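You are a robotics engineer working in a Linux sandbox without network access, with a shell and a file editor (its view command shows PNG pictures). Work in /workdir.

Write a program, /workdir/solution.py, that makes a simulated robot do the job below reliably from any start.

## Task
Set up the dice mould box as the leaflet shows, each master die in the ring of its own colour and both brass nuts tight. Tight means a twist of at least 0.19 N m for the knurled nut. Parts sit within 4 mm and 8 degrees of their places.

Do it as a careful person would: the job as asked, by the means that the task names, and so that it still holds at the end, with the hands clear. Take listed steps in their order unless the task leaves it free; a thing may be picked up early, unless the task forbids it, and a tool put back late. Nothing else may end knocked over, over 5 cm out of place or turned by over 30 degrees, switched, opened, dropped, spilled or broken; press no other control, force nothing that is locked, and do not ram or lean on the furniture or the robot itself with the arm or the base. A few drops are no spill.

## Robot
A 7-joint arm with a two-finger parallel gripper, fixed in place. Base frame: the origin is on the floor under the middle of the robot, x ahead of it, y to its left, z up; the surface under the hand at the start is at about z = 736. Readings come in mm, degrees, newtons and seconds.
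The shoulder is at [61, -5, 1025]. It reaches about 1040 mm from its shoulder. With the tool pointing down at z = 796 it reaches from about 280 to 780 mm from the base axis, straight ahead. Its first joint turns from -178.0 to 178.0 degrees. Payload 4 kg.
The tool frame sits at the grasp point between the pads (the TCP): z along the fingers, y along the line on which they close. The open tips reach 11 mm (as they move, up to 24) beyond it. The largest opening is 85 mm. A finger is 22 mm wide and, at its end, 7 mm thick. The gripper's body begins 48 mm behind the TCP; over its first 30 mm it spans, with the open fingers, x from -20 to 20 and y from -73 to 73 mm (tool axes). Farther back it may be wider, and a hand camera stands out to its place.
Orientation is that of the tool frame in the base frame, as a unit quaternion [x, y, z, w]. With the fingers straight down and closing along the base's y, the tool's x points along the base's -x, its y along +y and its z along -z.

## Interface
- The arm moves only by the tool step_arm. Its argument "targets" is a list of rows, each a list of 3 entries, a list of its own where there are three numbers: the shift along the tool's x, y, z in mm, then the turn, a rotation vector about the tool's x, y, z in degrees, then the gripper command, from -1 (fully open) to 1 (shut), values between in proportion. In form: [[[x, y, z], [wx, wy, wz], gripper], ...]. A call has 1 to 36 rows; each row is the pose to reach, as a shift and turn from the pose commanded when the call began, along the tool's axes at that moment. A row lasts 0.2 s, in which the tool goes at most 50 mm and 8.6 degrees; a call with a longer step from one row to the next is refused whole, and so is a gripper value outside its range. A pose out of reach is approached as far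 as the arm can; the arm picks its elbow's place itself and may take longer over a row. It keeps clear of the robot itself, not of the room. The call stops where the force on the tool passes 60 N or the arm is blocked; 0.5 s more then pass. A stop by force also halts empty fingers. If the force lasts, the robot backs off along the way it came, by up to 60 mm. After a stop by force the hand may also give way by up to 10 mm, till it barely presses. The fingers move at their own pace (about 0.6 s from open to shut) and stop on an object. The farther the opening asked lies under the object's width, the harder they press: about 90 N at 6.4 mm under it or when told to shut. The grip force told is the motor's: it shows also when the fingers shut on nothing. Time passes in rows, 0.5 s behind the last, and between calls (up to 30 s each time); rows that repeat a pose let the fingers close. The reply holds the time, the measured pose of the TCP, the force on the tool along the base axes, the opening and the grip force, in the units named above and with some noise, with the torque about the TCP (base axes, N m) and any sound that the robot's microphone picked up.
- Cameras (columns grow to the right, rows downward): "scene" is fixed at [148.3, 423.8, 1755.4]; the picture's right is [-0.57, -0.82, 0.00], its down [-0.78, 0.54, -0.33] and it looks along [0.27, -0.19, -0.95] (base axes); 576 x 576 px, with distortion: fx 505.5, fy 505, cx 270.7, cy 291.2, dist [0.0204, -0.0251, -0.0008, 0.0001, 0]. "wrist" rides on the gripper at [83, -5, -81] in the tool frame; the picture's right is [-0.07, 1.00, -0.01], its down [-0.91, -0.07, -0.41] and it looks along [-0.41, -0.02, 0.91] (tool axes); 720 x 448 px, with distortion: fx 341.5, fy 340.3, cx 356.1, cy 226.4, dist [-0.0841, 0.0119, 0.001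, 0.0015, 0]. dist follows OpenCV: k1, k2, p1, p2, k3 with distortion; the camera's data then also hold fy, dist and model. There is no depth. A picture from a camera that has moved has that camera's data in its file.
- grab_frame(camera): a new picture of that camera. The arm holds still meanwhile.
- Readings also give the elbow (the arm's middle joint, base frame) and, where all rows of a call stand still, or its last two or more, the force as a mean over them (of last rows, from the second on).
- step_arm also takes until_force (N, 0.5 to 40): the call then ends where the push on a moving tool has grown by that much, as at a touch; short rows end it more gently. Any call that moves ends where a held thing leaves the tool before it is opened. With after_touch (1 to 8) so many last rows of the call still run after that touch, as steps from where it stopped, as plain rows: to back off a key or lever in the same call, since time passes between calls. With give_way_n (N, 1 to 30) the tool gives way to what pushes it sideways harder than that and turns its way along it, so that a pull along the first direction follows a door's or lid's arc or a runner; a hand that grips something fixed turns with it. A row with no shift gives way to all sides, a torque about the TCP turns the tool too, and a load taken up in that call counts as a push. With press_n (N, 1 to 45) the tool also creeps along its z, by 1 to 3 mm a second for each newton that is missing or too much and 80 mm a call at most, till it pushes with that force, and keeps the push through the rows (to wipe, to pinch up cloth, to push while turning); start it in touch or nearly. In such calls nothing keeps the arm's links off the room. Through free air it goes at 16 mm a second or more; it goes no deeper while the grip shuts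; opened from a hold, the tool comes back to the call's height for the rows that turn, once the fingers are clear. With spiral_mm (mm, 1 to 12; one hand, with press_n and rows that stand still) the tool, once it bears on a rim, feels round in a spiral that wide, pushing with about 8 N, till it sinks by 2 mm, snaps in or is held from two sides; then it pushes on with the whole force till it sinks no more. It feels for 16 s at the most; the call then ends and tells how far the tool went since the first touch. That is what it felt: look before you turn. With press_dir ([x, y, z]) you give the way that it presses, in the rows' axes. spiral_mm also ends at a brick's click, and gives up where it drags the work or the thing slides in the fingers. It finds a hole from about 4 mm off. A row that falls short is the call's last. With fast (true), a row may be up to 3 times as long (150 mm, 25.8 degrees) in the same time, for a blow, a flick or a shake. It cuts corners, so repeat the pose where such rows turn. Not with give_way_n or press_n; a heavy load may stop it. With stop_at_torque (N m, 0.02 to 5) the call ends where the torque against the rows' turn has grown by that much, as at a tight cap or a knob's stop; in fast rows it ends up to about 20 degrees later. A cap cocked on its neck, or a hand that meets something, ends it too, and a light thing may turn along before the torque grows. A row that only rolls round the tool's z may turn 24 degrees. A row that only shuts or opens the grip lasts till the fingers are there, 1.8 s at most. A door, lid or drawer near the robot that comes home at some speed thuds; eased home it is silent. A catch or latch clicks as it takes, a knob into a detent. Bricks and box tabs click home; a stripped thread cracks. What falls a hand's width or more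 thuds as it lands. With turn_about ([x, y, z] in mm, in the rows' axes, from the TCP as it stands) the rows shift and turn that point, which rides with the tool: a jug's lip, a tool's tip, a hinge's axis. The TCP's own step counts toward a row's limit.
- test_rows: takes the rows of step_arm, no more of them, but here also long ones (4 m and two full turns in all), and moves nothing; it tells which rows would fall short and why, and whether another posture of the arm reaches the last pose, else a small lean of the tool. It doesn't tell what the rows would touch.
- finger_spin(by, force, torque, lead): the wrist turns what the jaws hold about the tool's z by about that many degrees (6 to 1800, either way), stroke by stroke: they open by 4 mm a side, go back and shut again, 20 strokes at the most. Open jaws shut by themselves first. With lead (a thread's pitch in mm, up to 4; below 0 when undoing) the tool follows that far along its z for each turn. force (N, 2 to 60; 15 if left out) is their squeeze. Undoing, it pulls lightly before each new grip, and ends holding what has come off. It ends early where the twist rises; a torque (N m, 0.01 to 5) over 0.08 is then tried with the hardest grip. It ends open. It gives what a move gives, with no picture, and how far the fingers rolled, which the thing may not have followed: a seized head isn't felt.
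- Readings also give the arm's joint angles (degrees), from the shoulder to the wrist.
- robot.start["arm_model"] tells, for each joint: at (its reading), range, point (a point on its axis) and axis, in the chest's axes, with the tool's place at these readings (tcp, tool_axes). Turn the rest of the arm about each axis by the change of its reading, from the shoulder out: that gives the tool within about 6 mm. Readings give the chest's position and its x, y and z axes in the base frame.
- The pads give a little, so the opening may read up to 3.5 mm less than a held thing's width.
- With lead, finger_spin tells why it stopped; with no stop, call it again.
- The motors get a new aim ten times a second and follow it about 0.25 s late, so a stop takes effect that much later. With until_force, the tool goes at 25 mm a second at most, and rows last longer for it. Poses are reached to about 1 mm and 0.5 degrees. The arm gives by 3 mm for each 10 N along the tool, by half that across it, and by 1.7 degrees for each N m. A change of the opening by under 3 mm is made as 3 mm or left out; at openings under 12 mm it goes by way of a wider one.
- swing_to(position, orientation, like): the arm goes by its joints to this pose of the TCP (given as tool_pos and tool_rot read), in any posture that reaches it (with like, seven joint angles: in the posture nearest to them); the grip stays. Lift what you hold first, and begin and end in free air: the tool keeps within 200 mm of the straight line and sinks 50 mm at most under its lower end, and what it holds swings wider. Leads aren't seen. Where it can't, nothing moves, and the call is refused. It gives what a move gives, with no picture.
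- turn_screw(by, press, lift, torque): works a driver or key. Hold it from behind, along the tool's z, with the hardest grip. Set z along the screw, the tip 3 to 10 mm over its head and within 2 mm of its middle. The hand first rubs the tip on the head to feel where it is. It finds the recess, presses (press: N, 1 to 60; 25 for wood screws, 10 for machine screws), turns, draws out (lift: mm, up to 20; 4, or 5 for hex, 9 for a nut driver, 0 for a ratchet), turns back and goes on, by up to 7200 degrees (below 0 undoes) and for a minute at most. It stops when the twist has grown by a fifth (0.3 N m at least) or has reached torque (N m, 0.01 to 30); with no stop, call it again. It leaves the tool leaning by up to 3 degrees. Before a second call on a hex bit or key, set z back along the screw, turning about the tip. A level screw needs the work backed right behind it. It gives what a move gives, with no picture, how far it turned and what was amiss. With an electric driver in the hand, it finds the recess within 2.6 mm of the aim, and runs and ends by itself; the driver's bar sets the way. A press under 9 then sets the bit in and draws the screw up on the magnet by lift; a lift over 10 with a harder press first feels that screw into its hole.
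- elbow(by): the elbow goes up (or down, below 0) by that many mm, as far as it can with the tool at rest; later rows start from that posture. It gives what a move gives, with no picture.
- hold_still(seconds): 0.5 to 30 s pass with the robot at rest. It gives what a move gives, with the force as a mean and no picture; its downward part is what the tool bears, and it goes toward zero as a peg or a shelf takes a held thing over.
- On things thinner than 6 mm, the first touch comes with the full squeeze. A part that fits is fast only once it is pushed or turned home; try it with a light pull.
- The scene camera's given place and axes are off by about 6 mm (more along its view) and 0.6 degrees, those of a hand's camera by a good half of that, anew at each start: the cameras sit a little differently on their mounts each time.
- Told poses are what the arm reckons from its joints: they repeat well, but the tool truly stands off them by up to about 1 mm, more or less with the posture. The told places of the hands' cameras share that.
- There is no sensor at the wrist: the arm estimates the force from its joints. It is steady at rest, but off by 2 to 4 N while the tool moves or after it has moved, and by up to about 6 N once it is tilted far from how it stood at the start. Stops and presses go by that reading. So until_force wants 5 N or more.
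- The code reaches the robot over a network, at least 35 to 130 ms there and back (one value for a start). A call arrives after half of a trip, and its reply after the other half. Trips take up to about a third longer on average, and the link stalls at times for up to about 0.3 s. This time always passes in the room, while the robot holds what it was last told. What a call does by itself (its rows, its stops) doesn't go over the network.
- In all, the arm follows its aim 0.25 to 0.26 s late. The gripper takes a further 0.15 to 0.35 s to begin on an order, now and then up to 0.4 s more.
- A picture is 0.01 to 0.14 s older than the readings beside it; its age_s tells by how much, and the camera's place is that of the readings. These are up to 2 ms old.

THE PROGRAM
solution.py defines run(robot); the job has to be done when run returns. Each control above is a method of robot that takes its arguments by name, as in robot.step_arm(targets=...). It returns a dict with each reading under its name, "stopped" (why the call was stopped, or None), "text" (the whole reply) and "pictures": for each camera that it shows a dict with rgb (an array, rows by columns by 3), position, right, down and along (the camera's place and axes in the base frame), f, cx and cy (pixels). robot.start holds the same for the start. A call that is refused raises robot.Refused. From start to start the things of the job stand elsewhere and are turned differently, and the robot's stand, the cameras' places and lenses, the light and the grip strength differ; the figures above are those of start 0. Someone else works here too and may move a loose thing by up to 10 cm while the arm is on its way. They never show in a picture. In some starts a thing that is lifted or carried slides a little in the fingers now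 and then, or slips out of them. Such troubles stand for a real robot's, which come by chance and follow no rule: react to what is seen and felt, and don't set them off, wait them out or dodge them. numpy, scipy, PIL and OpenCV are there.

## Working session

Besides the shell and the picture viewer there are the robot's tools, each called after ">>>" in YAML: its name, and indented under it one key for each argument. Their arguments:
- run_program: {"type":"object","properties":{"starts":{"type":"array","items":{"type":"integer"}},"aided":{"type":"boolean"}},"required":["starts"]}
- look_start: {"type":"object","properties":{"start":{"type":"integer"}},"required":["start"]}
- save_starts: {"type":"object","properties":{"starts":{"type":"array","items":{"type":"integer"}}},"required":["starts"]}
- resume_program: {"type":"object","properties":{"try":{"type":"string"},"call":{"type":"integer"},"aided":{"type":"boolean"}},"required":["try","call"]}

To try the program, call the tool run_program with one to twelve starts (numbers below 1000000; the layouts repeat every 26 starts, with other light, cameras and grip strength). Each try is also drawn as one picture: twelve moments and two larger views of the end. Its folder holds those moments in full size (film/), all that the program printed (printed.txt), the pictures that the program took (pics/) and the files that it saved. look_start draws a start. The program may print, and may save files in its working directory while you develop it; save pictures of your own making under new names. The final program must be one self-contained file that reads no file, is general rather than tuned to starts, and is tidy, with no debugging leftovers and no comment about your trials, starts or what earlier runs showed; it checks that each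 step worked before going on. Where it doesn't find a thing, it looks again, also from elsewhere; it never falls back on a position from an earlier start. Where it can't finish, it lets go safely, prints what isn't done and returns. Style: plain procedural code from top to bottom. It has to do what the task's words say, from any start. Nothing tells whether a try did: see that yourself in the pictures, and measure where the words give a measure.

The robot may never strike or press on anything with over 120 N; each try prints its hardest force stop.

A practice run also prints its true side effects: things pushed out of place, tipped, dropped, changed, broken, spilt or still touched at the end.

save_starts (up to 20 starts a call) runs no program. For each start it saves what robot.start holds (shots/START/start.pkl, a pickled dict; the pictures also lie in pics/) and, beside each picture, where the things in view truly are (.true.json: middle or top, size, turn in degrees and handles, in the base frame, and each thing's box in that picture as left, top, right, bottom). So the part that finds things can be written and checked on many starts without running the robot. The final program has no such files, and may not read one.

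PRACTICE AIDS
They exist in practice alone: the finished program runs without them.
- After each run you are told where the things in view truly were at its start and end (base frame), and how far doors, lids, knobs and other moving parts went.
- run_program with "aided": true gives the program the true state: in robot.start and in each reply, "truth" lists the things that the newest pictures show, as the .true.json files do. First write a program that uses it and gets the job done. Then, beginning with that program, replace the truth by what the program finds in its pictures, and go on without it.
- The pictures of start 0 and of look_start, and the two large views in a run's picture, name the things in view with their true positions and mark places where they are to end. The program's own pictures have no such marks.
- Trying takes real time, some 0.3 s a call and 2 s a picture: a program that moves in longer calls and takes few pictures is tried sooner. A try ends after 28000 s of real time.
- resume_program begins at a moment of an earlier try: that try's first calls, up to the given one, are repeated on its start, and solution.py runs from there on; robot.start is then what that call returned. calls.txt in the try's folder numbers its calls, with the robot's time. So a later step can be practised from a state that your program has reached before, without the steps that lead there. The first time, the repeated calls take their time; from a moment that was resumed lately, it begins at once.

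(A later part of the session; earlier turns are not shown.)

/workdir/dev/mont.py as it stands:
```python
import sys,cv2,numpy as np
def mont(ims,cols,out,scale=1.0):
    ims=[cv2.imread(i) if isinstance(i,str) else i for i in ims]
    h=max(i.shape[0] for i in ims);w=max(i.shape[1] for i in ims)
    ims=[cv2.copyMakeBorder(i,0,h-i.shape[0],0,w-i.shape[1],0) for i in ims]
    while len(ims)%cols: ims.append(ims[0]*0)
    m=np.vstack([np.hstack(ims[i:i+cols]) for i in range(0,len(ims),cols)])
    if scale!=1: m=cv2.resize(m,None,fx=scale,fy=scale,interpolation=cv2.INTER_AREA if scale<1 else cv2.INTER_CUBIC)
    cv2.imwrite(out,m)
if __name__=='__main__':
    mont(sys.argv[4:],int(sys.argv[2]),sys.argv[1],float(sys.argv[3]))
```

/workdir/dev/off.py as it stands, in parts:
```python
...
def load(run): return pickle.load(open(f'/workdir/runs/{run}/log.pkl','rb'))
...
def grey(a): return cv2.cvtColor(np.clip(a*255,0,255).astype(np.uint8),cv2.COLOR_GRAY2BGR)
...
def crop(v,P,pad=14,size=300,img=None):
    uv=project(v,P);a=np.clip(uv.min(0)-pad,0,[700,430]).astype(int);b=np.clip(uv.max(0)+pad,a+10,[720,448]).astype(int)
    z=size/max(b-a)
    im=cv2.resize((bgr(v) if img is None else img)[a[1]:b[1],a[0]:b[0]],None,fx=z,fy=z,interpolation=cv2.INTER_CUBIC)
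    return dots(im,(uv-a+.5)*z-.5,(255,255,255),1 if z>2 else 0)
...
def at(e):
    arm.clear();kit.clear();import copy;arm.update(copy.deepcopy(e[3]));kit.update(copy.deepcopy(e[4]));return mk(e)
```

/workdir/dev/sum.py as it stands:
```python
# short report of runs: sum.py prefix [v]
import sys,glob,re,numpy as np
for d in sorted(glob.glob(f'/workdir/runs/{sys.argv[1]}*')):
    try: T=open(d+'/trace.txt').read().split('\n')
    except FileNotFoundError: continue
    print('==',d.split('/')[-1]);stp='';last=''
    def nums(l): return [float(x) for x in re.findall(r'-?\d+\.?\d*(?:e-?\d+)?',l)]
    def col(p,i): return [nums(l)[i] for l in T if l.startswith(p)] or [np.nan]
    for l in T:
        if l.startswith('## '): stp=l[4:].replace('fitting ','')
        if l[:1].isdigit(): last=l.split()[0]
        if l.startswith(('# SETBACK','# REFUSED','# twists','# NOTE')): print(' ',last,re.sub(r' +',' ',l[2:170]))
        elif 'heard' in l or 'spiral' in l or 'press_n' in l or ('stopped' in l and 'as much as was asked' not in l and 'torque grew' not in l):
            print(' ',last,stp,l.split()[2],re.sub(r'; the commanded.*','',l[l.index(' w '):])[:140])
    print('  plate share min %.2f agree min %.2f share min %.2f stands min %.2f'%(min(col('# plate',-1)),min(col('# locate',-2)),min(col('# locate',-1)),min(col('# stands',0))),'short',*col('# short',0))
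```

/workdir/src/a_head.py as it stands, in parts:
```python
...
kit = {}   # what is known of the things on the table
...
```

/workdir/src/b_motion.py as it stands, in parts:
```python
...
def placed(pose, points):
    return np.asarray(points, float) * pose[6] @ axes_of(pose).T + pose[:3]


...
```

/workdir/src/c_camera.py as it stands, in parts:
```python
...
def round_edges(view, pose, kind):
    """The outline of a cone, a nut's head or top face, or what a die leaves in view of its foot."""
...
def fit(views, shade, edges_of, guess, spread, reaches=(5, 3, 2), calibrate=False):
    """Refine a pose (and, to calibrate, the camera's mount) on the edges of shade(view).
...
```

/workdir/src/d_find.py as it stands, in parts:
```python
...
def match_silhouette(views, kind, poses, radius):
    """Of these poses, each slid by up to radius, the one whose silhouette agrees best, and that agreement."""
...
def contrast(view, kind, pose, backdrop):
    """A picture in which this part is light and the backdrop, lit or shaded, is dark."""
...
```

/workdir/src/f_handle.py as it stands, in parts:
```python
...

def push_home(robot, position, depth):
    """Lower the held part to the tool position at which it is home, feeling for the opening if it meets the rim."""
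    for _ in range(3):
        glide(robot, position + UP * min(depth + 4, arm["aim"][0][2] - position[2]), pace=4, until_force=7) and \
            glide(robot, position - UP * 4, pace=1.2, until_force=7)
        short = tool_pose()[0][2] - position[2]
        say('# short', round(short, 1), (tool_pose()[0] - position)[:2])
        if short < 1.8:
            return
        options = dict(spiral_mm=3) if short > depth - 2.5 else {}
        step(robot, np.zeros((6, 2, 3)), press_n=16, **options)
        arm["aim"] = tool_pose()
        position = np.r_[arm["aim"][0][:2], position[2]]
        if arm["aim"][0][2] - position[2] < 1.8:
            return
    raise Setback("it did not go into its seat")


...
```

>>> run_program:
  starts: [101,102,103,104,105,106,108,109]

```text
start 101: the program ran to its end; ended at 471 s after 333 calls; force stops 0; side effects: none; picture: runs/020_start101/film.png
truly, at the start (base frame, mm): mould plate middle [284.0, -437.0, 782.0], turned 4.0 degrees; four-sided master die middle [220.0, -311.0, 757.0], turned -12.0 degrees; six-sided master die middle [621.0, -238.0, 762.0], turned 54.0 degrees; eight-sided master die middle [434.0, -734.0, 761.0], turned 10.0 degrees; ten-sided master die middle [494.0, -448.0, 760.0], turned 85.0 degrees; percentile master die middle [571.0, -318.0, 760.0], turned 135.0 degrees; twelve-sided master die middle [664.0, -489.0, 760.0], turned -41.0 degrees; twenty-sided master die middle [525.0, -530.0, 761.0], turned -120.0 degrees; register cone middle [600.0, -598.0, 750.0], turned 11.0 degrees; register cone middle [452.0, -596.0, 750.0], turned 151.0 degrees; register cone middle [527.0, -435.0, 750.0], turned -131.0 degrees; register cone middle [477.0, -554.0, 750.0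], turned -126.0 degrees; short mould wall middle [-6.0, -472.0, 771.0], turned -177.0 degrees; short mould wall middle [-3.0, -514.0, 771.0], turned -177.0 degrees; long mould wall middle [-1.0, -556.0, 771.0], turned -177.0 degrees; long mould wall middle [1.0, -598.0, 771.0], turned -177.0 degrees
truly, at the end (base frame, mm): mould plate middle [284.0, -434.0, 782.0], turned 5.0 degrees; four-sided master die middle [220.0, -311.0, 757.0], turned -12.0 degrees; six-sided master die middle [269.0, -455.0, 774.0], turned 83.0 degrees; eight-sided master die middle [304.0, -452.0, 773.0], turned 78.0 degrees; ten-sided master die middle [341.0, -449.0, 772.0], turned 60.0 degrees; percentile master die middle [247.0, -419.0, 772.0], turned 142.0 degrees; twelve-sided master die middle [283.0, -415.0, 772.0], turned -15.0 degrees; twenty-sided master die middle [318.0, -412.0, 773.0], turned -126.0 degrees; register cone middle [600.0, -598.0, 750.0], turned 11.0 degrees; register cone middle [452.0, -596.0, 750.0], turned 151.0 degrees; register cone middle [527.0, -435.0, 750.0], turned -131.0 degrees; register cone middle [477.0, -554.0, 750.0], turned -126.0 degrees; short mould wall middle [-6.0, -472.0, 771.0], turned -177.0 degrees; short mould wall middle [-3.0, -514.0, 771.0], turned -177.0 degrees; long mould wall middle [-1.0, -556.0, 771.0], turned -177.0 degrees; long mould wall middle [1.0, -598.0, 771.0], turned -177.0 degrees
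fitting the blue die: it is not where it was seen
fitting the red die: it is not where it was seen
fitting the red die: it is not where it was seen
fitting the red die: it is not where it was seen
fitting the red die: it is not where it was seen
fitting the red die: it is not where it was seen
fitting the red die: it is not where it was seen
fitting the red die: it is not where it was seen
fitting the red die: it is not where it was seen
fitting the red die: it is not where it was seen
fitting the red die: it is not where it was seen
Stopped: fitting the red die failed again and again. Not done: fitting the red die, fitting a cone, fitting a cone, fitting a cone, fitting a cone, fitting a long wall, fitting a long wall, fitting a short wall, fitting a short wall, fitting a frame, fitting a nut, fitting a nut, running the first nut down, tightening the second nut, tightening the first nut
real 393

start 102: the program ran to its end; ended at 1181 s after 707 calls; force stops 0; side effects: none; picture: runs/020_start102/film.png
truly, at the start (base frame, mm): mould plate middle [583.0, 119.0, 781.0], turned -86.0 degrees; four-sided master die middle [719.0, 504.0, 758.0], turned 93.0 degrees; six-sided master die middle [643.0, 300.0, 762.0], turned -8.0 degrees; eight-sided master die middle [498.0, 445.0, 762.0], turned 105.0 degrees; ten-sided master die middle [503.0, 272.0, 761.0], turned 176.0 degrees; percentile master die middle [757.0, 436.0, 761.0], turned -114.0 degrees; twelve-sided master die middle [539.0, 487.0, 761.0], turned 113.0 degrees; twenty-sided master die middle [454.0, 215.0, 762.0], turned 39.0 degrees; register cone middle [643.0, 431.0, 752.0], turned 180.0 degrees; register cone middle [479.0, 595.0, 752.0], turned 126.0 degrees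; register cone middle [819.0, 432.0, 752.0], turned 171.0 degrees; register cone middle [401.0, 110.0, 752.0], turned 154.0 degrees; short mould wall middle [572.0, -152.0, 772.0], turned -87.0 degrees; short mould wall middle [611.0, -150.0, 772.0], turned -87.0 degrees; long mould wall middle [650.0, -148.0, 772.0], turned -87.0 degrees; long mould wall middle [689.0, -146.0, 772.0], turned -87.0 degrees
truly, at the end (base frame, mm): mould plate middle [568.0, 126.0, 781.0], turned -88.0 degrees; four-sided master die middle [547.0, 176.0, 769.0], turned -3.0 degrees; six-sided master die middle [549.0, 142.0, 774.0], turned 56.0 degrees; eight-sided master die middle [550.0, 109.0, 773.0], turned 152.0 degrees; ten-sided master die middle [551.0, 75.0, 772.0], turned 162.0 degrees; percentile master die middle [584.0, 160.0, 772.0], turned -84.0 degrees; twelve-sided master die middle [585.0, 127.0, 773.0], turned 135.0 degrees; twenty-sided master die middle [587.0, 93.0, 773.0], turned -139.0 degrees; register cone middle [601.0, 199.0, 763.0], turned 142.0 degrees; register cone middle [535.0, 53.0, 763.0], turned 118.0 degrees; register cone middle [529.0, 197.0, 763.0], turned 69.0 degrees; register cone middle [607.0, 56.0, 763.0], turned 139.0 degrees; short mould wall middle [571.0, 42.0, 775.0], turned 2.0 degrees; short mould wall middle [564.0, 210.0, 775.0], turned 2.0 degrees; long mould wall middle [616.0, 128.0, 775.0], turned 92.0 degrees; long mould wall middle [519.0, 124.0, 775.0], turned 92.0 degrees
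fitting the purple die: it slipped out of the fingers
fitting the blue die: it is not where it was seen
The mould box is set up and both nuts are tight.
real 1221

start 103: the program ran to its end; ended at 583 s after 313 calls; force stops 0; side effects: none; picture: runs/020_start103/film.png
truly, at the start (base frame, mm): mould plate middle [551.0, -58.0, 778.0], turned -80.0 degrees; four-sided master die middle [759.0, 357.0, 754.0], turned 127.0 degrees; six-sided master die middle [830.0, 126.0, 758.0], turned 45.0 degrees; eight-sided master die middle [577.0, 342.0, 757.0], turned -5.0 degrees; ten-sided master die middle [400.0, 125.0, 757.0], turned 136.0 degrees; percentile master die middle [492.0, 389.0, 757.0], turned 114.0 degrees; twelve-sided master die middle [594.0, 142.0, 757.0], turned -113.0 degrees; twenty-sided master die middle [831.0, 275.0, 758.0], turned -96.0 degrees; register cone middle [863.0, 105.0, 747.0], turned -81.0 degrees; register cone middle [388.0, 167.0, 747.0], turned -114.0 degrees; register cone middle [674.0, 151.0, 747.0], turned -167.0 degrees; register cone middle [420.0, 35.0, 747.0], turned 154.0 degrees; short mould wall middle [529.0, -299.0, 768.0], turned -90.0 degrees; short mould wall middle [570.0, -298.0, 768.0], turned -90.0 degrees; long mould wall middle [612.0, -298.0, 768.0], turned -90.0 degrees; long mould wall middle [654.0, -298.0, 768.0], turned -90.0 degrees
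truly, at the end (base frame, mm): mould plate middle [550.0, -58.0, 778.0], turned -80.0 degrees; four-sided master die middle [759.0, 357.0, 754.0], turned 127.0 degrees; six-sided master die middle [830.0, 126.0, 758.0], turned 45.0 degrees; eight-sided master die middle [534.0, -79.0, 769.0], turned -119.0 degrees; ten-sided master die middle [541.0, -113.0, 769.0], turned 110.0 degrees; percentile master die middle [563.0, -19.0, 769.0], turned 22.0 degrees; twelve-sided master die middle [569.0, -55.0, 769.0], turned -178.0 degrees; twenty-sided master die middle [576.0, -89.0, 770.0], turned -121.0 degrees; register cone middle [863.0, 105.0, 747.0], turned -81.0 degrees; register cone middle [388.0, 167.0, 747.0], turned -114.0 degrees; short mould wall middle [529.0, -299.0, 768.0], turned -90.0 degrees; short mould wall middle [570.0, -298.0, 768.0], turned -90.0 degrees; long mould wall middle [612.0, -298.0, 768.0], turned -90.0 degrees; long mould wall middle [654.0, -298.0, 768.0], turned -90.0 degrees; clamp frame middle [749.0, -68.0, 746.0], turned -88.0 degrees; knurled nut middle [719.0, 176.0, 746.0], turned 107.0 degrees
fitting the orange die: it is not where it was seen
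fitting the orange die: it is not where it was seen
fitting the orange die: it is not where it was seen
fitting the orange die: it is not where it was seen
fitting the orange die: it is not where it was seen
fitting the orange die: it is not where it was seen
fitting the orange die: it is not where it was seen
fitting the orange die: it is not where it was seen
fitting the orange die: it is not where it was seen
fitting the orange die: it is not where it was seen
Stopped: fitting the orange die failed again and again. Not done: fitting the orange die, fitting the red die, fitting a cone, fitting a cone, fitting a cone, fitting a cone, fitting a long wall, fitting a long wall, fitting a short wall, fitting a short wall, fitting a frame, fitting a nut, fitting a nut, running the first nut down, tightening the second nut, tightening the first nut
real 453

start 104: the program ran to its end; ended at 840 s after 531 calls; force stops 0; side effects: none; picture: runs/020_start104/film.png
truly, at the start (base frame, mm): mould plate middle [489.0, 135.0, 776.0], turned 8.0 degrees; four-sided master die middle [554.0, 571.0, 753.0], turned -100.0 degrees; six-sided master die middle [359.0, 445.0, 757.0], turned 152.0 degrees; eight-sided master die middle [537.0, 638.0, 756.0], turned -30.0 degrees; ten-sided master die middle [340.0, 527.0, 756.0], turned -93.0 degrees; percentile master die middle [663.0, 478.0, 756.0], turned -70.0 degrees; twelve-sided master die middle [316.0, 360.0, 756.0], turned 20.0 degrees; twenty-sided master die middle [620.0, 536.0, 757.0], turned -162.0 degrees; register cone middle [299.0, 445.0, 747.0], turned -60.0 degrees; register cone middle [487.0, 388.0, 747.0], turned 69.0 degrees; register cone middle [489.0, 499.0, 747.0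], turned 55.0 degrees; register cone middle [689.0, 445.0, 747.0], turned -21.0 degrees; short mould wall middle [539.0, -76.0, 766.0], turned -83.0 degrees; short mould wall middle [578.0, -72.0, 766.0], turned -83.0 degrees; long mould wall middle [617.0, -67.0, 766.0], turned -83.0 degrees; long mould wall middle [656.0, -63.0, 766.0], turned -83.0 degrees
truly, at the end (base frame, mm): mould plate middle [498.0, 128.0, 776.0], turned 4.0 degrees; four-sided master die middle [449.0, 105.0, 764.0], turned -115.0 degrees; six-sided master die middle [482.0, 109.0, 768.0], turned 100.0 degrees; eight-sided master die middle [516.0, 111.0, 768.0], turned -78.0 degrees; ten-sided master die middle [549.0, 113.0, 767.0], turned 178.0 degrees; percentile master die middle [462.0, 144.0, 767.0], turned -94.0 degrees; twelve-sided master die middle [497.0, 146.0, 767.0], turned -16.0 degrees; twenty-sided master die middle [530.0, 148.0, 768.0], turned 173.0 degrees; register cone middle [567.0, 170.0, 758.0], turned -114.0 degrees; register cone middle [423.0, 159.0, 758.0], turned 45.0 degrees; register cone middle [429.0, 86.0, 758.0], turned 54.0 degrees; register cone middle [573.0, 97.0, 758.0], turned -97.0 degrees; short mould wall middle [539.0, -76.0, 766.0], turned -83.0 degrees; long mould wall middle [617.0, -67.0, 766.0], turned -83.0 degrees; long mould wall middle [656.0, -63.0, 766.0], turned -83.0 degrees; clamp frame middle [692.0, 236.0, 746.0], turned -90.0 degrees
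fitting the blue die: it is not where it was seen
fitting a long wall: the fingers did not get hold of it
fitting a long wall: the fingers did not get hold of it
fitting a long wall: it was not found
fitting a long wall: it was not found
fitting a long wall: it was not found
fitting a long wall: it was not found
fitting a long wall: it was not found
fitting a long wall: it was not found
fitting a long wall: it was not found
fitting a long wall: it was not found
Stopped: fitting a long wall failed again and again. Not done: fitting a long wall, fitting a long wall, fitting a short wall, fitting a short wall, fitting a frame, fitting a nut, fitting a nut, running the first nut down, tightening the second nut, tightening the first nut
real 796

start 105: the program ran to its end; ended at 1101 s after 641 calls; force stops 0; side effects: none; picture: runs/020_start105/film.png
truly, at the start (base frame, mm): mould plate middle [498.0, -50.0, 771.0], turned -156.0 degrees; four-sided master die middle [663.0, 188.0, 747.0], turned -131.0 degrees; six-sided master die middle [365.0, 147.0, 752.0], turned -20.0 degrees; eight-sided master die middle [531.0, 429.0, 751.0], turned 146.0 degrees; ten-sided master die middle [761.0, 202.0, 750.0], turned -16.0 degrees; percentile master die middle [805.0, 235.0, 750.0], turned 70.0 degrees; twelve-sided master die middle [585.0, 253.0, 751.0], turned 168.0 degrees; twenty-sided master die middle [746.0, 242.0, 751.0], turned -28.0 degrees; register cone middle [613.0, 311.0, 741.0], turned -96.0 degrees; register cone middle [465.0, 131.0, 741.0], turned -134.0 degrees; register cone middle [737.0, 303.0, 741.0], turned -8.0 degrees; register cone middle [497.0, 516.0, 741.0], turned -107.0 degrees; short mould wall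 middle [548.0, -260.0, 761.0], turned -86.0 degrees; short mould wall middle [588.0, -257.0, 761.0], turned -86.0 degrees; long mould wall middle [628.0, -254.0, 761.0], turned -86.0 degrees; long mould wall middle [668.0, -251.0, 761.0], turned -86.0 degrees
truly, at the end (base frame, mm): mould plate middle [493.0, -50.0, 771.0], turned -158.0 degrees; four-sided master die middle [534.0, -12.0, 759.0], turned -111.0 degrees; six-sided master die middle [502.0, -26.0, 763.0], turned -23.0 degrees; eight-sided master die middle [470.0, -39.0, 763.0], turned 126.0 degrees; ten-sided master die middle [438.0, -52.0, 762.0], turned -38.0 degrees; percentile master die middle [532.0, -54.0, 762.0], turned 46.0 degrees; twelve-sided master die middle [500.0, -67.0, 762.0], turned 136.0 degrees; twenty-sided master die middle [468.0, -80.0, 763.0], turned -10.0 degrees; register cone middle [575.0, -56.0, 753.0], turned -102.0 degrees; register cone middle [439.0, -113.0, 753.0], turned -174.0 degrees; register cone middle [547.0, 13.0, 753.0], turned 35.0 degrees; register cone middle [411.0, -43.0, 753.0], turned -178.0 degrees; short mould wall middle [413.0, -83.0, 765.0], turned -68.0 degrees; short mould wall middle [573.0, -17.0, 765.0], turned -68.0 degrees; long mould wall middle [474.0, -4.0, 765.0], turned 22.0 degrees; long mould wall middle [512.0, -97.0, 765.0], turned 22.0 degrees
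fitting the pink die: it is not where it was seen
fitting the pink die: it is not where it was seen
fitting the pink die: it is not where it was seen
fitting the pink die: it is not where it was seen
The mould box is set up and both nuts are tight.
real 1088

start 106: the program ran to its end; ended at 648 s after 325 calls; force stops 0; side effects: none; picture: runs/020_start106/film.png
truly, at the start (base frame, mm): mould plate middle [299.0, -520.0, 771.0], turned -137.0 degrees; four-sided master die middle [323.0, -321.0, 748.0], turned -157.0 degrees; six-sided master die middle [694.0, -329.0, 753.0], turned 176.0 degrees; eight-sided master die middle [587.0, -280.0, 752.0], turned 119.0 degrees; ten-sided master die middle [425.0, -394.0, 751.0], turned 71.0 degrees; percentile master die middle [535.0, -253.0, 751.0], turned 152.0 degrees; twelve-sided master die middle [179.0, -468.0, 751.0], turned 174.0 degrees; twenty-sided master die middle [570.0, -156.0, 752.0], turned 155.0 degrees; register cone middle [562.0, -469.0, 742.0], turned 83.0 degrees; register cone middle [634.0, -551.0, 742.0], turned 167.0 degrees; register cone middle [442.0, -326.0, 742.0], turned 64.0 degrees; register cone middle [373.0, -280.0, 742.0], turned -165.0 degrees; short mould wall middle [62.0, -641.0, 762.0], turned -142.0 degrees; short mould wall middle [87.0, -672.0, 762.0], turned -142.0 degrees; long mould wall middle [111.0, -703.0, 762.0], turned -142.0 degrees; long mould wall middle [136.0, -734.0, 762.0], turned -142.0 degrees
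truly, at the end (base frame, mm): mould plate middle [298.0, -522.0, 771.0], turned -137.0 degrees; four-sided master die middle [323.0, -321.0, 748.0], turned -157.0 degrees; six-sided master die middle [694.0, -329.0, 753.0], turned 176.0 degrees; eight-sided master die middle [587.0, -280.0, 752.0], turned 119.0 degrees; ten-sided master die middle [425.0, -394.0, 751.0], turned 71.0 degrees; percentile master die middle [34.0, -509.0, 742.0], turned 177.0 degrees; twelve-sided master die middle [310.0, -535.0, 763.0], turned 142.0 degrees; twenty-sided master die middle [286.0, -558.0, 763.0], turned 109.0 degrees; register cone middle [562.0, -469.0, 742.0], turned 83.0 degrees; register cone middle [634.0, -551.0, 742.0], turned 167.0 degrees; register cone middle [442.0, -326.0, 742.0], turned 64.0 degrees; register cone middle [373.0, -280.0, 742.0], turned -165.0 degrees; short mould wall middle [62.0, -641.0, 762.0], turned -142.0 degrees; short mould wall middle [87.0, -672.0, 762.0], turned -142.0 degrees; long mould wall middle [111.0, -703.0, 762.0], turned -142.0 degrees; long mould wall middle [136.0, -734.0, 762.0], turned -142.0 degrees
fitting the pink die: it slipped out of the fingers
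fitting the pink die: it slipped out of the fingers
fitting the pink die: the arm did not get there
Stopped: fitting the pink die failed again and again. Not done: fitting the pink die, fitting the green die, fitting the yellow die, fitting the orange die, fitting the red die, fitting a cone, fitting a cone, fitting a cone, fitting a cone, fitting a long wall, fitting a long wall, fitting a short wall, fitting a short wall, fitting a frame, fitting a nut, fitting a nut, running the first nut down, tightening the second nut, tightening the first nut
real 491

start 108: the program ran to its end; ended at 629 s after 334 calls; force stops 0; side effects: none; picture: runs/020_start108/film.png
truly, at the start (base frame, mm): mould plate middle [550.0, 137.0, 791.0], turned -81.0 degrees; four-sided master die middle [536.0, 360.0, 766.0], turned -168.0 degrees; six-sided master die middle [564.0, 544.0, 771.0], turned -30.0 degrees; eight-sided master die middle [388.0, 153.0, 770.0], turned 157.0 degrees; ten-sided master die middle [506.0, 440.0, 769.0], turned 136.0 degrees; percentile master die middle [700.0, 437.0, 769.0], turned 161.0 degrees; twelve-sided master die middle [435.0, 585.0, 770.0], turned -128.0 degrees; twenty-sided master die middle [484.0, 532.0, 770.0], turned 66.0 degrees; register cone middle [588.0, 348.0, 760.0], turned -140.0 degrees; register cone middle [458.0, 346.0, 760.0], turned 173.0 degrees; register cone middle [603.0, 435.0, 760.0], turned 176.0 degrees; register cone middle [448.0, 395.0, 760.0], turned 4.0 degrees; short mould wall middle [517.0, -142.0, 781.0], turned -86.0 degrees; short mould wall middle [560.0, -139.0, 781.0], turned -86.0 degrees; long mould wall middle [603.0, -136.0, 781.0], turned -86.0 degrees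; long mould wall middle [646.0, -133.0, 781.0], turned -86.0 degrees
truly, at the end (base frame, mm): mould plate middle [550.0, 137.0, 791.0], turned -81.0 degrees; four-sided master die middle [536.0, 360.0, 766.0], turned -168.0 degrees; six-sided master die middle [564.0, 544.0, 771.0], turned -30.0 degrees; ten-sided master die middle [506.0, 440.0, 769.0], turned 136.0 degrees; percentile master die middle [700.0, 437.0, 769.0], turned 161.0 degrees; twelve-sided master die middle [421.0, 487.0, 759.0], turned -28.0 degrees; twenty-sided master die middle [576.0, 104.0, 783.0], turned 24.0 degrees; register cone middle [588.0, 348.0, 760.0], turned -140.0 degrees; register cone middle [458.0, 346.0, 760.0], turned 173.0 degrees; register cone middle [603.0, 435.0, 760.0], turned 176.0 degrees; register cone middle [448.0, 395.0, 760.0], turned 4.0 degrees; short mould wall middle [517.0, -142.0, 781.0], turned -86.0 degrees; short mould wall middle [560.0, -139.0, 781.0], turned -86.0 degrees; long mould wall middle [603.0, -136.0, 781.0], turned -86.0 degrees; long mould wall middle [646.0, -133.0, 781.0], turned -86.0 degrees; clamp frame middle [723.0, 55.0, 758.0], turned -80.0 degrees
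fitting the blue die: it did not go into its seat
fitting the blue die: it slipped out of the fingers
Stopped: fitting the blue die failed again and again. Not done: fitting the blue die, fitting the pink die, fitting the green die, fitting the yellow die, fitting the orange die, fitting the red die, fitting a cone, fitting a cone, fitting a cone, fitting a cone, fitting a long wall, fitting a long wall, fitting a short wall, fitting a short wall, fitting a frame, fitting a nut, fitting a nut, running the first nut down, tightening the second nut, tightening the first nut
real 462

start 109: the program ran to its end; ended at 482 s after 342 calls; force stops 0; side effects: none; picture: runs/020_start109/film.png
truly, at the start (base frame, mm): mould plate middle [566.0, 193.0, 773.0], turned -71.0 degrees; four-sided master die middle [364.0, 417.0, 750.0], turned -88.0 degrees; six-sided master die middle [595.0, 430.0, 754.0], turned 166.0 degrees; eight-sided master die middle [564.0, 490.0, 754.0], turned -155.0 degrees; ten-sided master die middle [696.0, 353.0, 753.0], turned -175.0 degrees; percentile master die middle [641.0, 493.0, 753.0], turned 92.0 degrees; twelve-sided master die middle [580.0, 609.0, 753.0], turned 15.0 degrees; twenty-sided master die middle [548.0, 444.0, 754.0], turned -135.0 degrees; register cone middle [434.0, 196.0, 744.0], turned 59.0 degrees; register cone middle [562.0, 352.0, 744.0], turned 126.0 degrees; register cone middle [402.0, 166.0, 744.0], turned -47.0 degrees; register cone middle [553.0, 409.0, 744.0], turned 86.0 degrees; short mould wall middle [580.0, -108.0, 764.0], turned -83.0 degrees; short mould wall middle [619.0, -104.0, 764.0], turned -83.0 degrees; long mould wall middle [658.0, -99.0, 764.0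], turned -83.0 degrees; long mould wall middle [697.0, -94.0, 764.0], turned -83.0 degrees
truly, at the end (base frame, mm): mould plate middle [567.0, 193.0, 773.0], turned -71.0 degrees; four-sided master die middle [364.0, 417.0, 750.0], turned -88.0 degrees; six-sided master die middle [595.0, 430.0, 754.0], turned 166.0 degrees; eight-sided master die middle [564.0, 490.0, 754.0], turned -155.0 degrees; ten-sided master die middle [566.0, 139.0, 764.0], turned 157.0 degrees; percentile master die middle [573.0, 230.0, 764.0], turned 123.0 degrees; twelve-sided master die middle [583.0, 198.0, 764.0], turned 36.0 degrees; twenty-sided master die middle [595.0, 167.0, 765.0], turned -172.0 degrees; register cone middle [434.0, 196.0, 744.0], turned 59.0 degrees; register cone middle [562.0, 352.0, 744.0], turned 126.0 degrees; register cone middle [402.0, 166.0, 744.0], turned -47.0 degrees; register cone middle [553.0, 409.0, 744.0], turned 86.0 degrees; short mould wall middle [580.0, -108.0, 764.0], turned -83.0 degrees; short mould wall middle [619.0, -104.0, 764.0], turned -83.0 degrees; long mould wall middle [658.0, -99.0, 764.0], turned -83.0 degrees; long mould wall middle [697.0, -94.0, 764.0], turned -83.0 degrees
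fitting the blue die: it is not where it was seen
fitting the yellow die: it was not found
fitting the yellow die: it was not found
fitting the yellow die: it was not found
fitting the yellow die: it was not found
fitting the yellow die: it was not found
fitting the yellow die: it was not found
fitting the yellow die: it was not found
fitting the yellow die: it was not found
fitting the yellow die: it was not found
fitting the yellow die: it was not found
Stopped: fitting the yellow die failed again and again. Not done: fitting the yellow die, fitting the orange die, fitting the red die, fitting a cone, fitting a cone, fitting a cone, fitting a cone, fitting a long wall, fitting a long wall, fitting a short wall, fitting a short wall, fitting a frame, fitting a nut, fitting a nut, running the first nut down, tightening the second nut, tightening the first nut
real 415
```

```bash
cd /workdir; for s in 101 103 105; do echo == $s; grep -B2 "SETBACK" runs/020_start$s/trace.txt | grep -v "^--\|SETBACK" | cut -c1-140 | head -8; done; for s in 101 102 103 104 105 106 108 109; do echo $s $(grep "^# kit" runs/020_start$s/trace.txt | cut -c7-105); grep "^# short" runs/020_start$s/trace.txt | awk '{printf "%s ",$3}'; echo; done
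```

```text
== 101
61 PIC 19 rearrange/take
# locate blue [ 645.87 -502.32  739.28    0.      0.      0.  ] moved [-17.5 -14.7] fit [0. 0.] agree 0.05 share 0.00
232 PIC 56 take
# locate red [ 217.42 -303.57  739.35    0.      0.      0.  ] moved [0.1  0.89] fit [-1.3   2.29] agree 0.54 share 0.48
243 PIC 59 take
# locate red [ 217.51 -303.8   739.36    0.      0.      0.  ] moved [0.02 0.91] fit [-1.38  3.01] agree 0.54 share 0.48
254 PIC 62 take
# locate red [ 216.96 -303.74  739.35    0.      0.      0.  ] moved [-0.17  1.04] fit [-1.57  2.44] agree 0.54 share 0.44
== 103
158 PIC 37 rearrange/take
# locate orange [826.9  125.46 736.55   0.     0.     0.  ] moved [-1.56 -0.03] fit [-0.86 -0.03] agree 0.88 share 0.38
175 PIC 42 rearrange/take
# locate orange [826.86 126.62 736.83   0.     0.     0.  ] moved [-2.79  0.39] fit [-1.39  0.39] agree 0.88 share 0.43
192 PIC 47 rearrange/take
# locate orange [826.66 126.41 736.76   0.     0.     0.  ] moved [-2.97  0.04] fit [-0.87  0.04] agree 0.87 share 0.38
209 PIC 52 rearrange/take
# locate orange [826.59 126.5  736.84   0.     0.     0.  ] moved [-3.01  0.19] fit [-0.91  0.19] agree 0.87 share 0.36
== 105
111 PIC 27 take
# locate pink [665.15 258.53 730.2    0.     0.     5.97] moved [-3.17 -1.8 ] fit [-1.77 -0.4 ] agree 0.59 share 0.41
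128 PIC 32 take
# locate pink [665.   258.13 730.36   0.     0.     0.  ] moved [-5.96 -3.06] fit [-1.76 -0.96] agree 0.59 share 0.50
145 PIC 37 take
# locate pink [664.96 258.13 730.39   0.     0.     0.  ] moved [-6.43 -3.13] fit [-1.53 -1.03] agree 0.59 share 0.43
162 PIC 42 take
# locate pink [664.93 258.22 730.34   0.     0.     0.  ] moved [-6.33 -3.14] fit [-2.13 -1.04] agree 0.59 share 0.50
101 [ 283.56 -436.48 757.51 0.1 -0. 4.44 1.01] [ 0.64 -2.63 0.73 -0.45 0.26 -0.33] ['p
5.0 -0.1 -0.2 4.3 -0.0 -0.1 
102 [582.93 119.48 758.96 -0.11 0.04 273.88 0.93] [ 1.33 -0.71 3.34 -0.16 0.06 0.05] ['purple',
4.5 5.0 -0.4 4.2 0.2 0.1 4.4 0.0 3.8 4.2 -0.3 -0.3 -0.4 -0.4 4.6 1.2 -1.4 -1.1 -1.0 
103 [551.03 -57.2 754.52 -0.06 -0.02 280.03 1. ] [ 3.32 4.54 -0.38 0.34 0.12 0.09] ['purple',
4.9 4.8 -0.3 5.9 -0.2 
104 [488.48 134.78 753.26 -0.03 0.02 7.97 0.93] [ 2.52 0.66 -5.81 0.14 -0.55 0.18] ['purple',
5.2 5.2 4.7 4.7 4.8 4.7 5.7 5.8 0.3 0.2 0.4 0.2 
105 [498.5 -50.92 747.48 0.06 -0.01 204.34 0.96] [-0.54 -2.59 1.59 -0.26 -0.23 -0.42] ['purple',
-0.1 -0.2 0.4 5.0 5.0 -0.2 0.4 -0.6 4.7 0.1 -0.2 -0.3 -0.3 2.9 -0.5 -2.1 -0.7 -0.5 
106 [ 300.01 -520.08 748.29 -0.05 0.12 223.35 0.94] [ 2.14 0.5 -4.08 0.19 0.03 -0.1 ] ['p
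4.5 4.6 
108 [550.1 137.12 766.71 0. 0.07 279.3 1.03] [ 0.3 -3.1 -2.39 -0.22 0.1 -0.05] ['purple',
-0.3 3.1 3.1 3.1 
109 [566.76 192.98 750.4 0.06 -0.08 289.11 0.93] [ 2.95 2.47 -0.42 -0.3 -0.15 0.04] ['purple',
-0.2 4.3 0.3 -0.2 
```

```bash
cd /workdir/dev && cat > t6.py <<'E'
from off import *
ims=[]
for r,i,k in (('101',56,'red'),('103',37,'orange'),('105',27,'pink'),('104',15,'purple')):
    L=load('020_start'+r);v=at(L[i]);del L
    p=[q for q in kit['loose'] if q['kind']==k][0]
    rough,_=match_silhouette([v],k,[p['pose']],18)
    sh=lambda view: contrast(view,k,rough,kit['mat_rgb'])
    pose,share=fit([v],sh,lambda view,pose:round_edges(view,pose,k),rough,[2,2,.3,0,0,0,0],(6,3,2))
    P=placed(pose,round_edges(v,pose,k)[:,:3])
    ims+=[crop(v,P,pad=40,size=340),crop(v,P,pad=40,size=340,img=grey(sh(v)/150+0.1))]
mont(ims,4,'/workdir/m1.png',1)
E
python3 t6.py
```

```text
(no output)
```

View /workdir/m1.png

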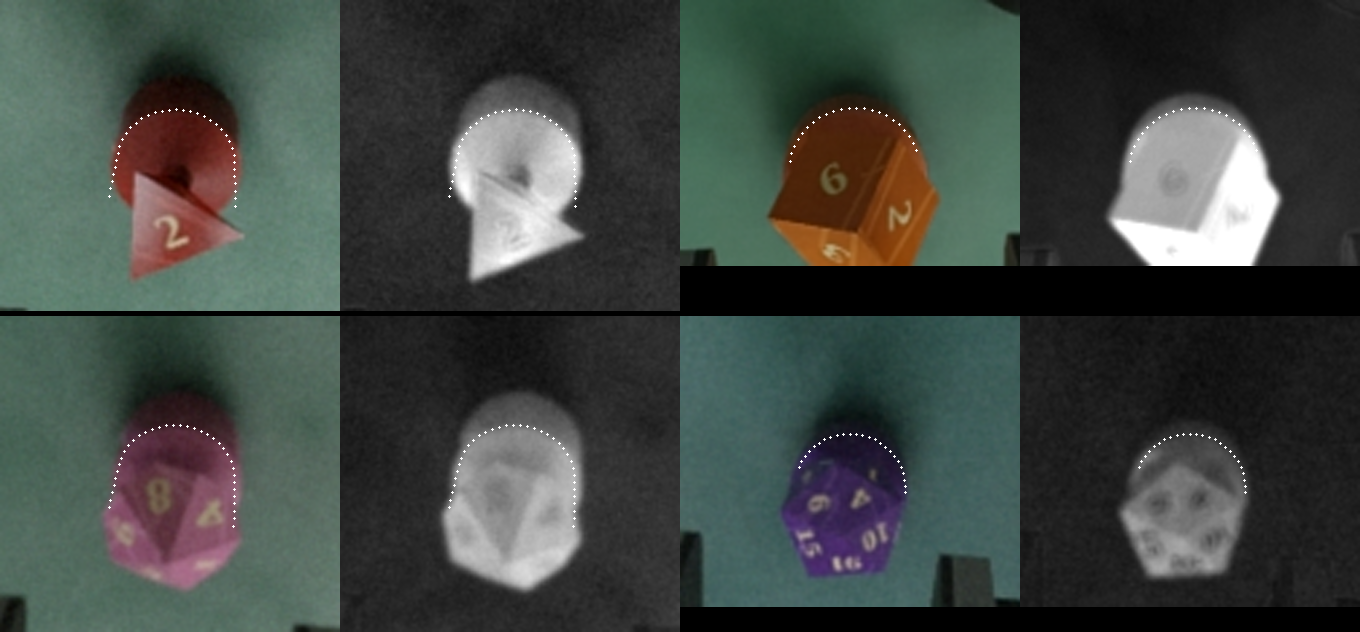

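```bash
cd /workdir && python3 dev/sum.py 020 | grep -v "not where\|not found" | sed 's/the tool went since the first touch//; s/stopped in row 6: it sank and bears again, or is held fro.*/sank/; s/push_home//' | cut -c1-150
```

```text
== 020_start101
  53 the purple die 68.5   w 22.0 42.9 : [-1.0, 0.5, -5.4] sank
  150 the green die 216.7   w 22.0 43.3 : [1.2, 4.8, 0.2] sank
  plate share min 0.86 agree min 0.05 share min 0.00 stands min 0.56 short 5.0 -0.1 -0.2 4.3 -0.0 -0.1
== 020_start102
  46 the purple die 64.7 {'until_force':  w 14.4 0.0 stopped in row 10: the held thing left the tool
  46 SETBACK fitting the purple die it slipped out of the fingers
  81 REFUSED swing [-36.6 54.36 0. 86.3 -41.33 91.81 152.03]
  105 the purple die 64.7   w 20.5 52.8 : [-4.2, -3.7, -4.6] sank
  156 the blue die 199.7   w 20.5 52.8 : [-5.8, -2.3, -4.7]
  222 the green die 362.1   w 20.5 53.0 : [-5.9, 3.8, 0.0]
  302 the red die 464.2   w 20.5 53.4 : [-4.0, 4.9, -4.7] sank
  361 a cone 556.6   w 11.2 57.3 : [-5.6, 2.0, 0.0]
  399 a cone 620.4   w 11.2 50.0 : [1.3, 2.6, 0.0]
  521 a short wall 844.9   w 4.3 89.3
  655 twists OK [0.14, 0.38, 0.33, 0.29, 0.22, 0.48, 0.37, 0.32, 0.41]
  656 NOTE turned 1321.8612675815673 64.33413485335033
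  673 twists [-0.24, -0.35, -0.06, -0.06]
  681 twists [-0.04, 0.05, 0.11, 0.13]
  689 twists [0.01, 0.08, 0.15, 0.06]
  700 twists OK [0.06, 0.2, 0.27, 0.3, 0.38, 0.51, 0.5]
  701 NOTE turned 2074.450272475567 60.69741982692088
  plate share min 0.08 agree min -0.02 share min 0.00 stands min 0.52 short 4.5 5.0 -0.4 4.2 0.2 0.1 4.4 0.0 3.8 4.2 -0.3 -0.3 -0.4 -0.4 4.6 1.2 -1.4 
== 020_start103
  64 the purple die 64.0   w 21.6 42.7 : [-0.7, 0.9, -5.1] sank
  86 the blue die 121.6   w 22.0 45.5 : [-2.1, 0.0, -4.9] sank
  129 the green die 188.3   w 21.6 42.4 : [-1.7, 0.7, -5.7] sank
  plate share min 0.90 agree min 0.70 share min 0.29 stands min 0.60 short 4.9 4.8 -0.3 5.9 -0.2
== 020_start104
  72 the purple die 72.5   w 20.4 45.5 : [-0.6, -1.0, -4.9]
  105 the blue die 139.8   w 20.4 44.9 : [-0.3, -0.2, -4.8]
  143 the pink die 194.1   w 20.4 49.2 : [-0.6, -0.4, -4.5]
  165 the green die 263.6   w 20.4 45.0 : [1.9, -3.5, 0.0]
  203 the yellow die 307.9   w 20.4 45.5 : [-0.5, -3.3, -4.6]
  225 the orange die 377.7   w 21.6 47.4 : [-2.1, 1.6, -4.6]
  263 the red die 421.1   w 20.4 46.1 : [-3.1, -0.1, -0.1]
  266 the red die 421.1   w 20.4 44.9 : [3.3, -2.1, -5.5] sank
  383 SETBACK fitting a long wall the fingers did not get hold of it
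  394 SETBACK fitting a long wall the fingers did not get hold of it
  435 REFUSED swing [100.99 10.42 0. 95.34 1.98 54.72 -5.7 ]
  437 REFUSED swing [106.37 21.35 0. 95.42 7.53 21.89 -10.15]
  515 REFUSED swing [100.99 10.42 0. 95.34 1.98 54.72 -5.7 ]
  517 REFUSED swing [106.37 21.35 0. 95.42 7.53 21.89 -10.15]
  plate share min 0.14 agree min 0.00 share min 0.00 stands min 0.44 short 5.2 5.2 4.7 4.7 4.8 4.7 5.7 5.8 0.3 0.2 0.4 0.2
== 020_start105
  230 the green die 350.2   w 20.8 36.7 : [-1.7, 2.8, -4.9] sank
  252 the yellow die 410.3   w 20.8 35.7 : [-3.1, -0.5, -4.6] sank
  337 a cone 530.6   w 11.7 41.6 : [-3.6, -1.2, -4.7] sank
  459 a short wall 715.8   w 4.7 70.3
  618 twists OK [0.06, 0.43, 0.83, 1.26]
  619 NOTE turned 2073.824926625613 62.08063890605244
  635 twists OK [0.24, 0.55, 0.81]
  636 NOTE turned 2026.4283419226722 62.05279999080065
  plate share min 0.82 agree min 0.50 share min 0.41 stands min 0.55 short -0.1 -0.2 0.4 5.0 5.0 -0.2 0.4 -0.6 4.7 0.1 -0.2 -0.3 -0.3 2.9 -0.5 -2.1 -0
== 020_start106
  53 the purple die 68.8   w 20.5 60.4 : [1.8, 0.1, -4.4]
  75 the blue die 113.6   w 20.5 49.4 : [-3.1, -0.2, 0.1]
  90 the pink die 159.0 t  w 14.4 0.1 heard: thud stopped: the held thing left the tool
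  90 SETBACK fitting the pink die it slipped out of the fingers
  139 the pink die 159.0 t  w 14.4 0.1 heard: thud stopped: the held thing left the tool
  139 SETBACK fitting the pink die it slipped out of the fingers
  163 SETBACK fitting the pink die the arm did not get there
  plate share min 0.92 agree min 0.64 share min 0.61 stands min 0.56 short 4.5 4.6
== 020_start108
  78 the blue die 100.8   w 22.4 25.8
  81 the blue die 100.8   w 22.4 25.7
  84 the blue die 100.8   w 22.4 26.0
  84 SETBACK fitting the blue die it did not go into its seat
  87 the blue die 100.8 let_go/set_down  w 16.4 0.0 heard: thud stopped: the held thing left the tool
  plate share min 0.97 agree min 0.72 share min 0.61 stands min 0.68 short -0.3 3.1 3.1 3.1
== 020_start109
  104 the blue die 89.5   w 20.5 55.5 : [-0.1, -1.3, -4.4]
  plate share min 0.92 agree min 0.15 share min 0.00 stands min 0.63 short -0.2 4.3 0.3 -0.2
```

>>> save_starts:
  starts: [101,102,103,104,105,106,108,109]

```text
shots/101: start.pkl, pics/000_scene.true.json, pics/000_wrist.true.json
shots/102: start.pkl, pics/000_scene.true.json, pics/000_wrist.true.json
shots/103: start.pkl, pics/000_scene.true.json, pics/000_wrist.true.json
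shots/104: start.pkl, pics/000_scene.true.json, pics/000_wrist.true.json
shots/105: start.pkl, pics/000_scene.true.json, pics/000_wrist.true.json
shots/106: start.pkl, pics/000_scene.true.json, pics/000_wrist.true.json
shots/108: start.pkl, pics/000_scene.true.json, pics/000_wrist.true.json
shots/109: start.pkl, pics/000_scene.true.json, pics/000_wrist.true.json
```

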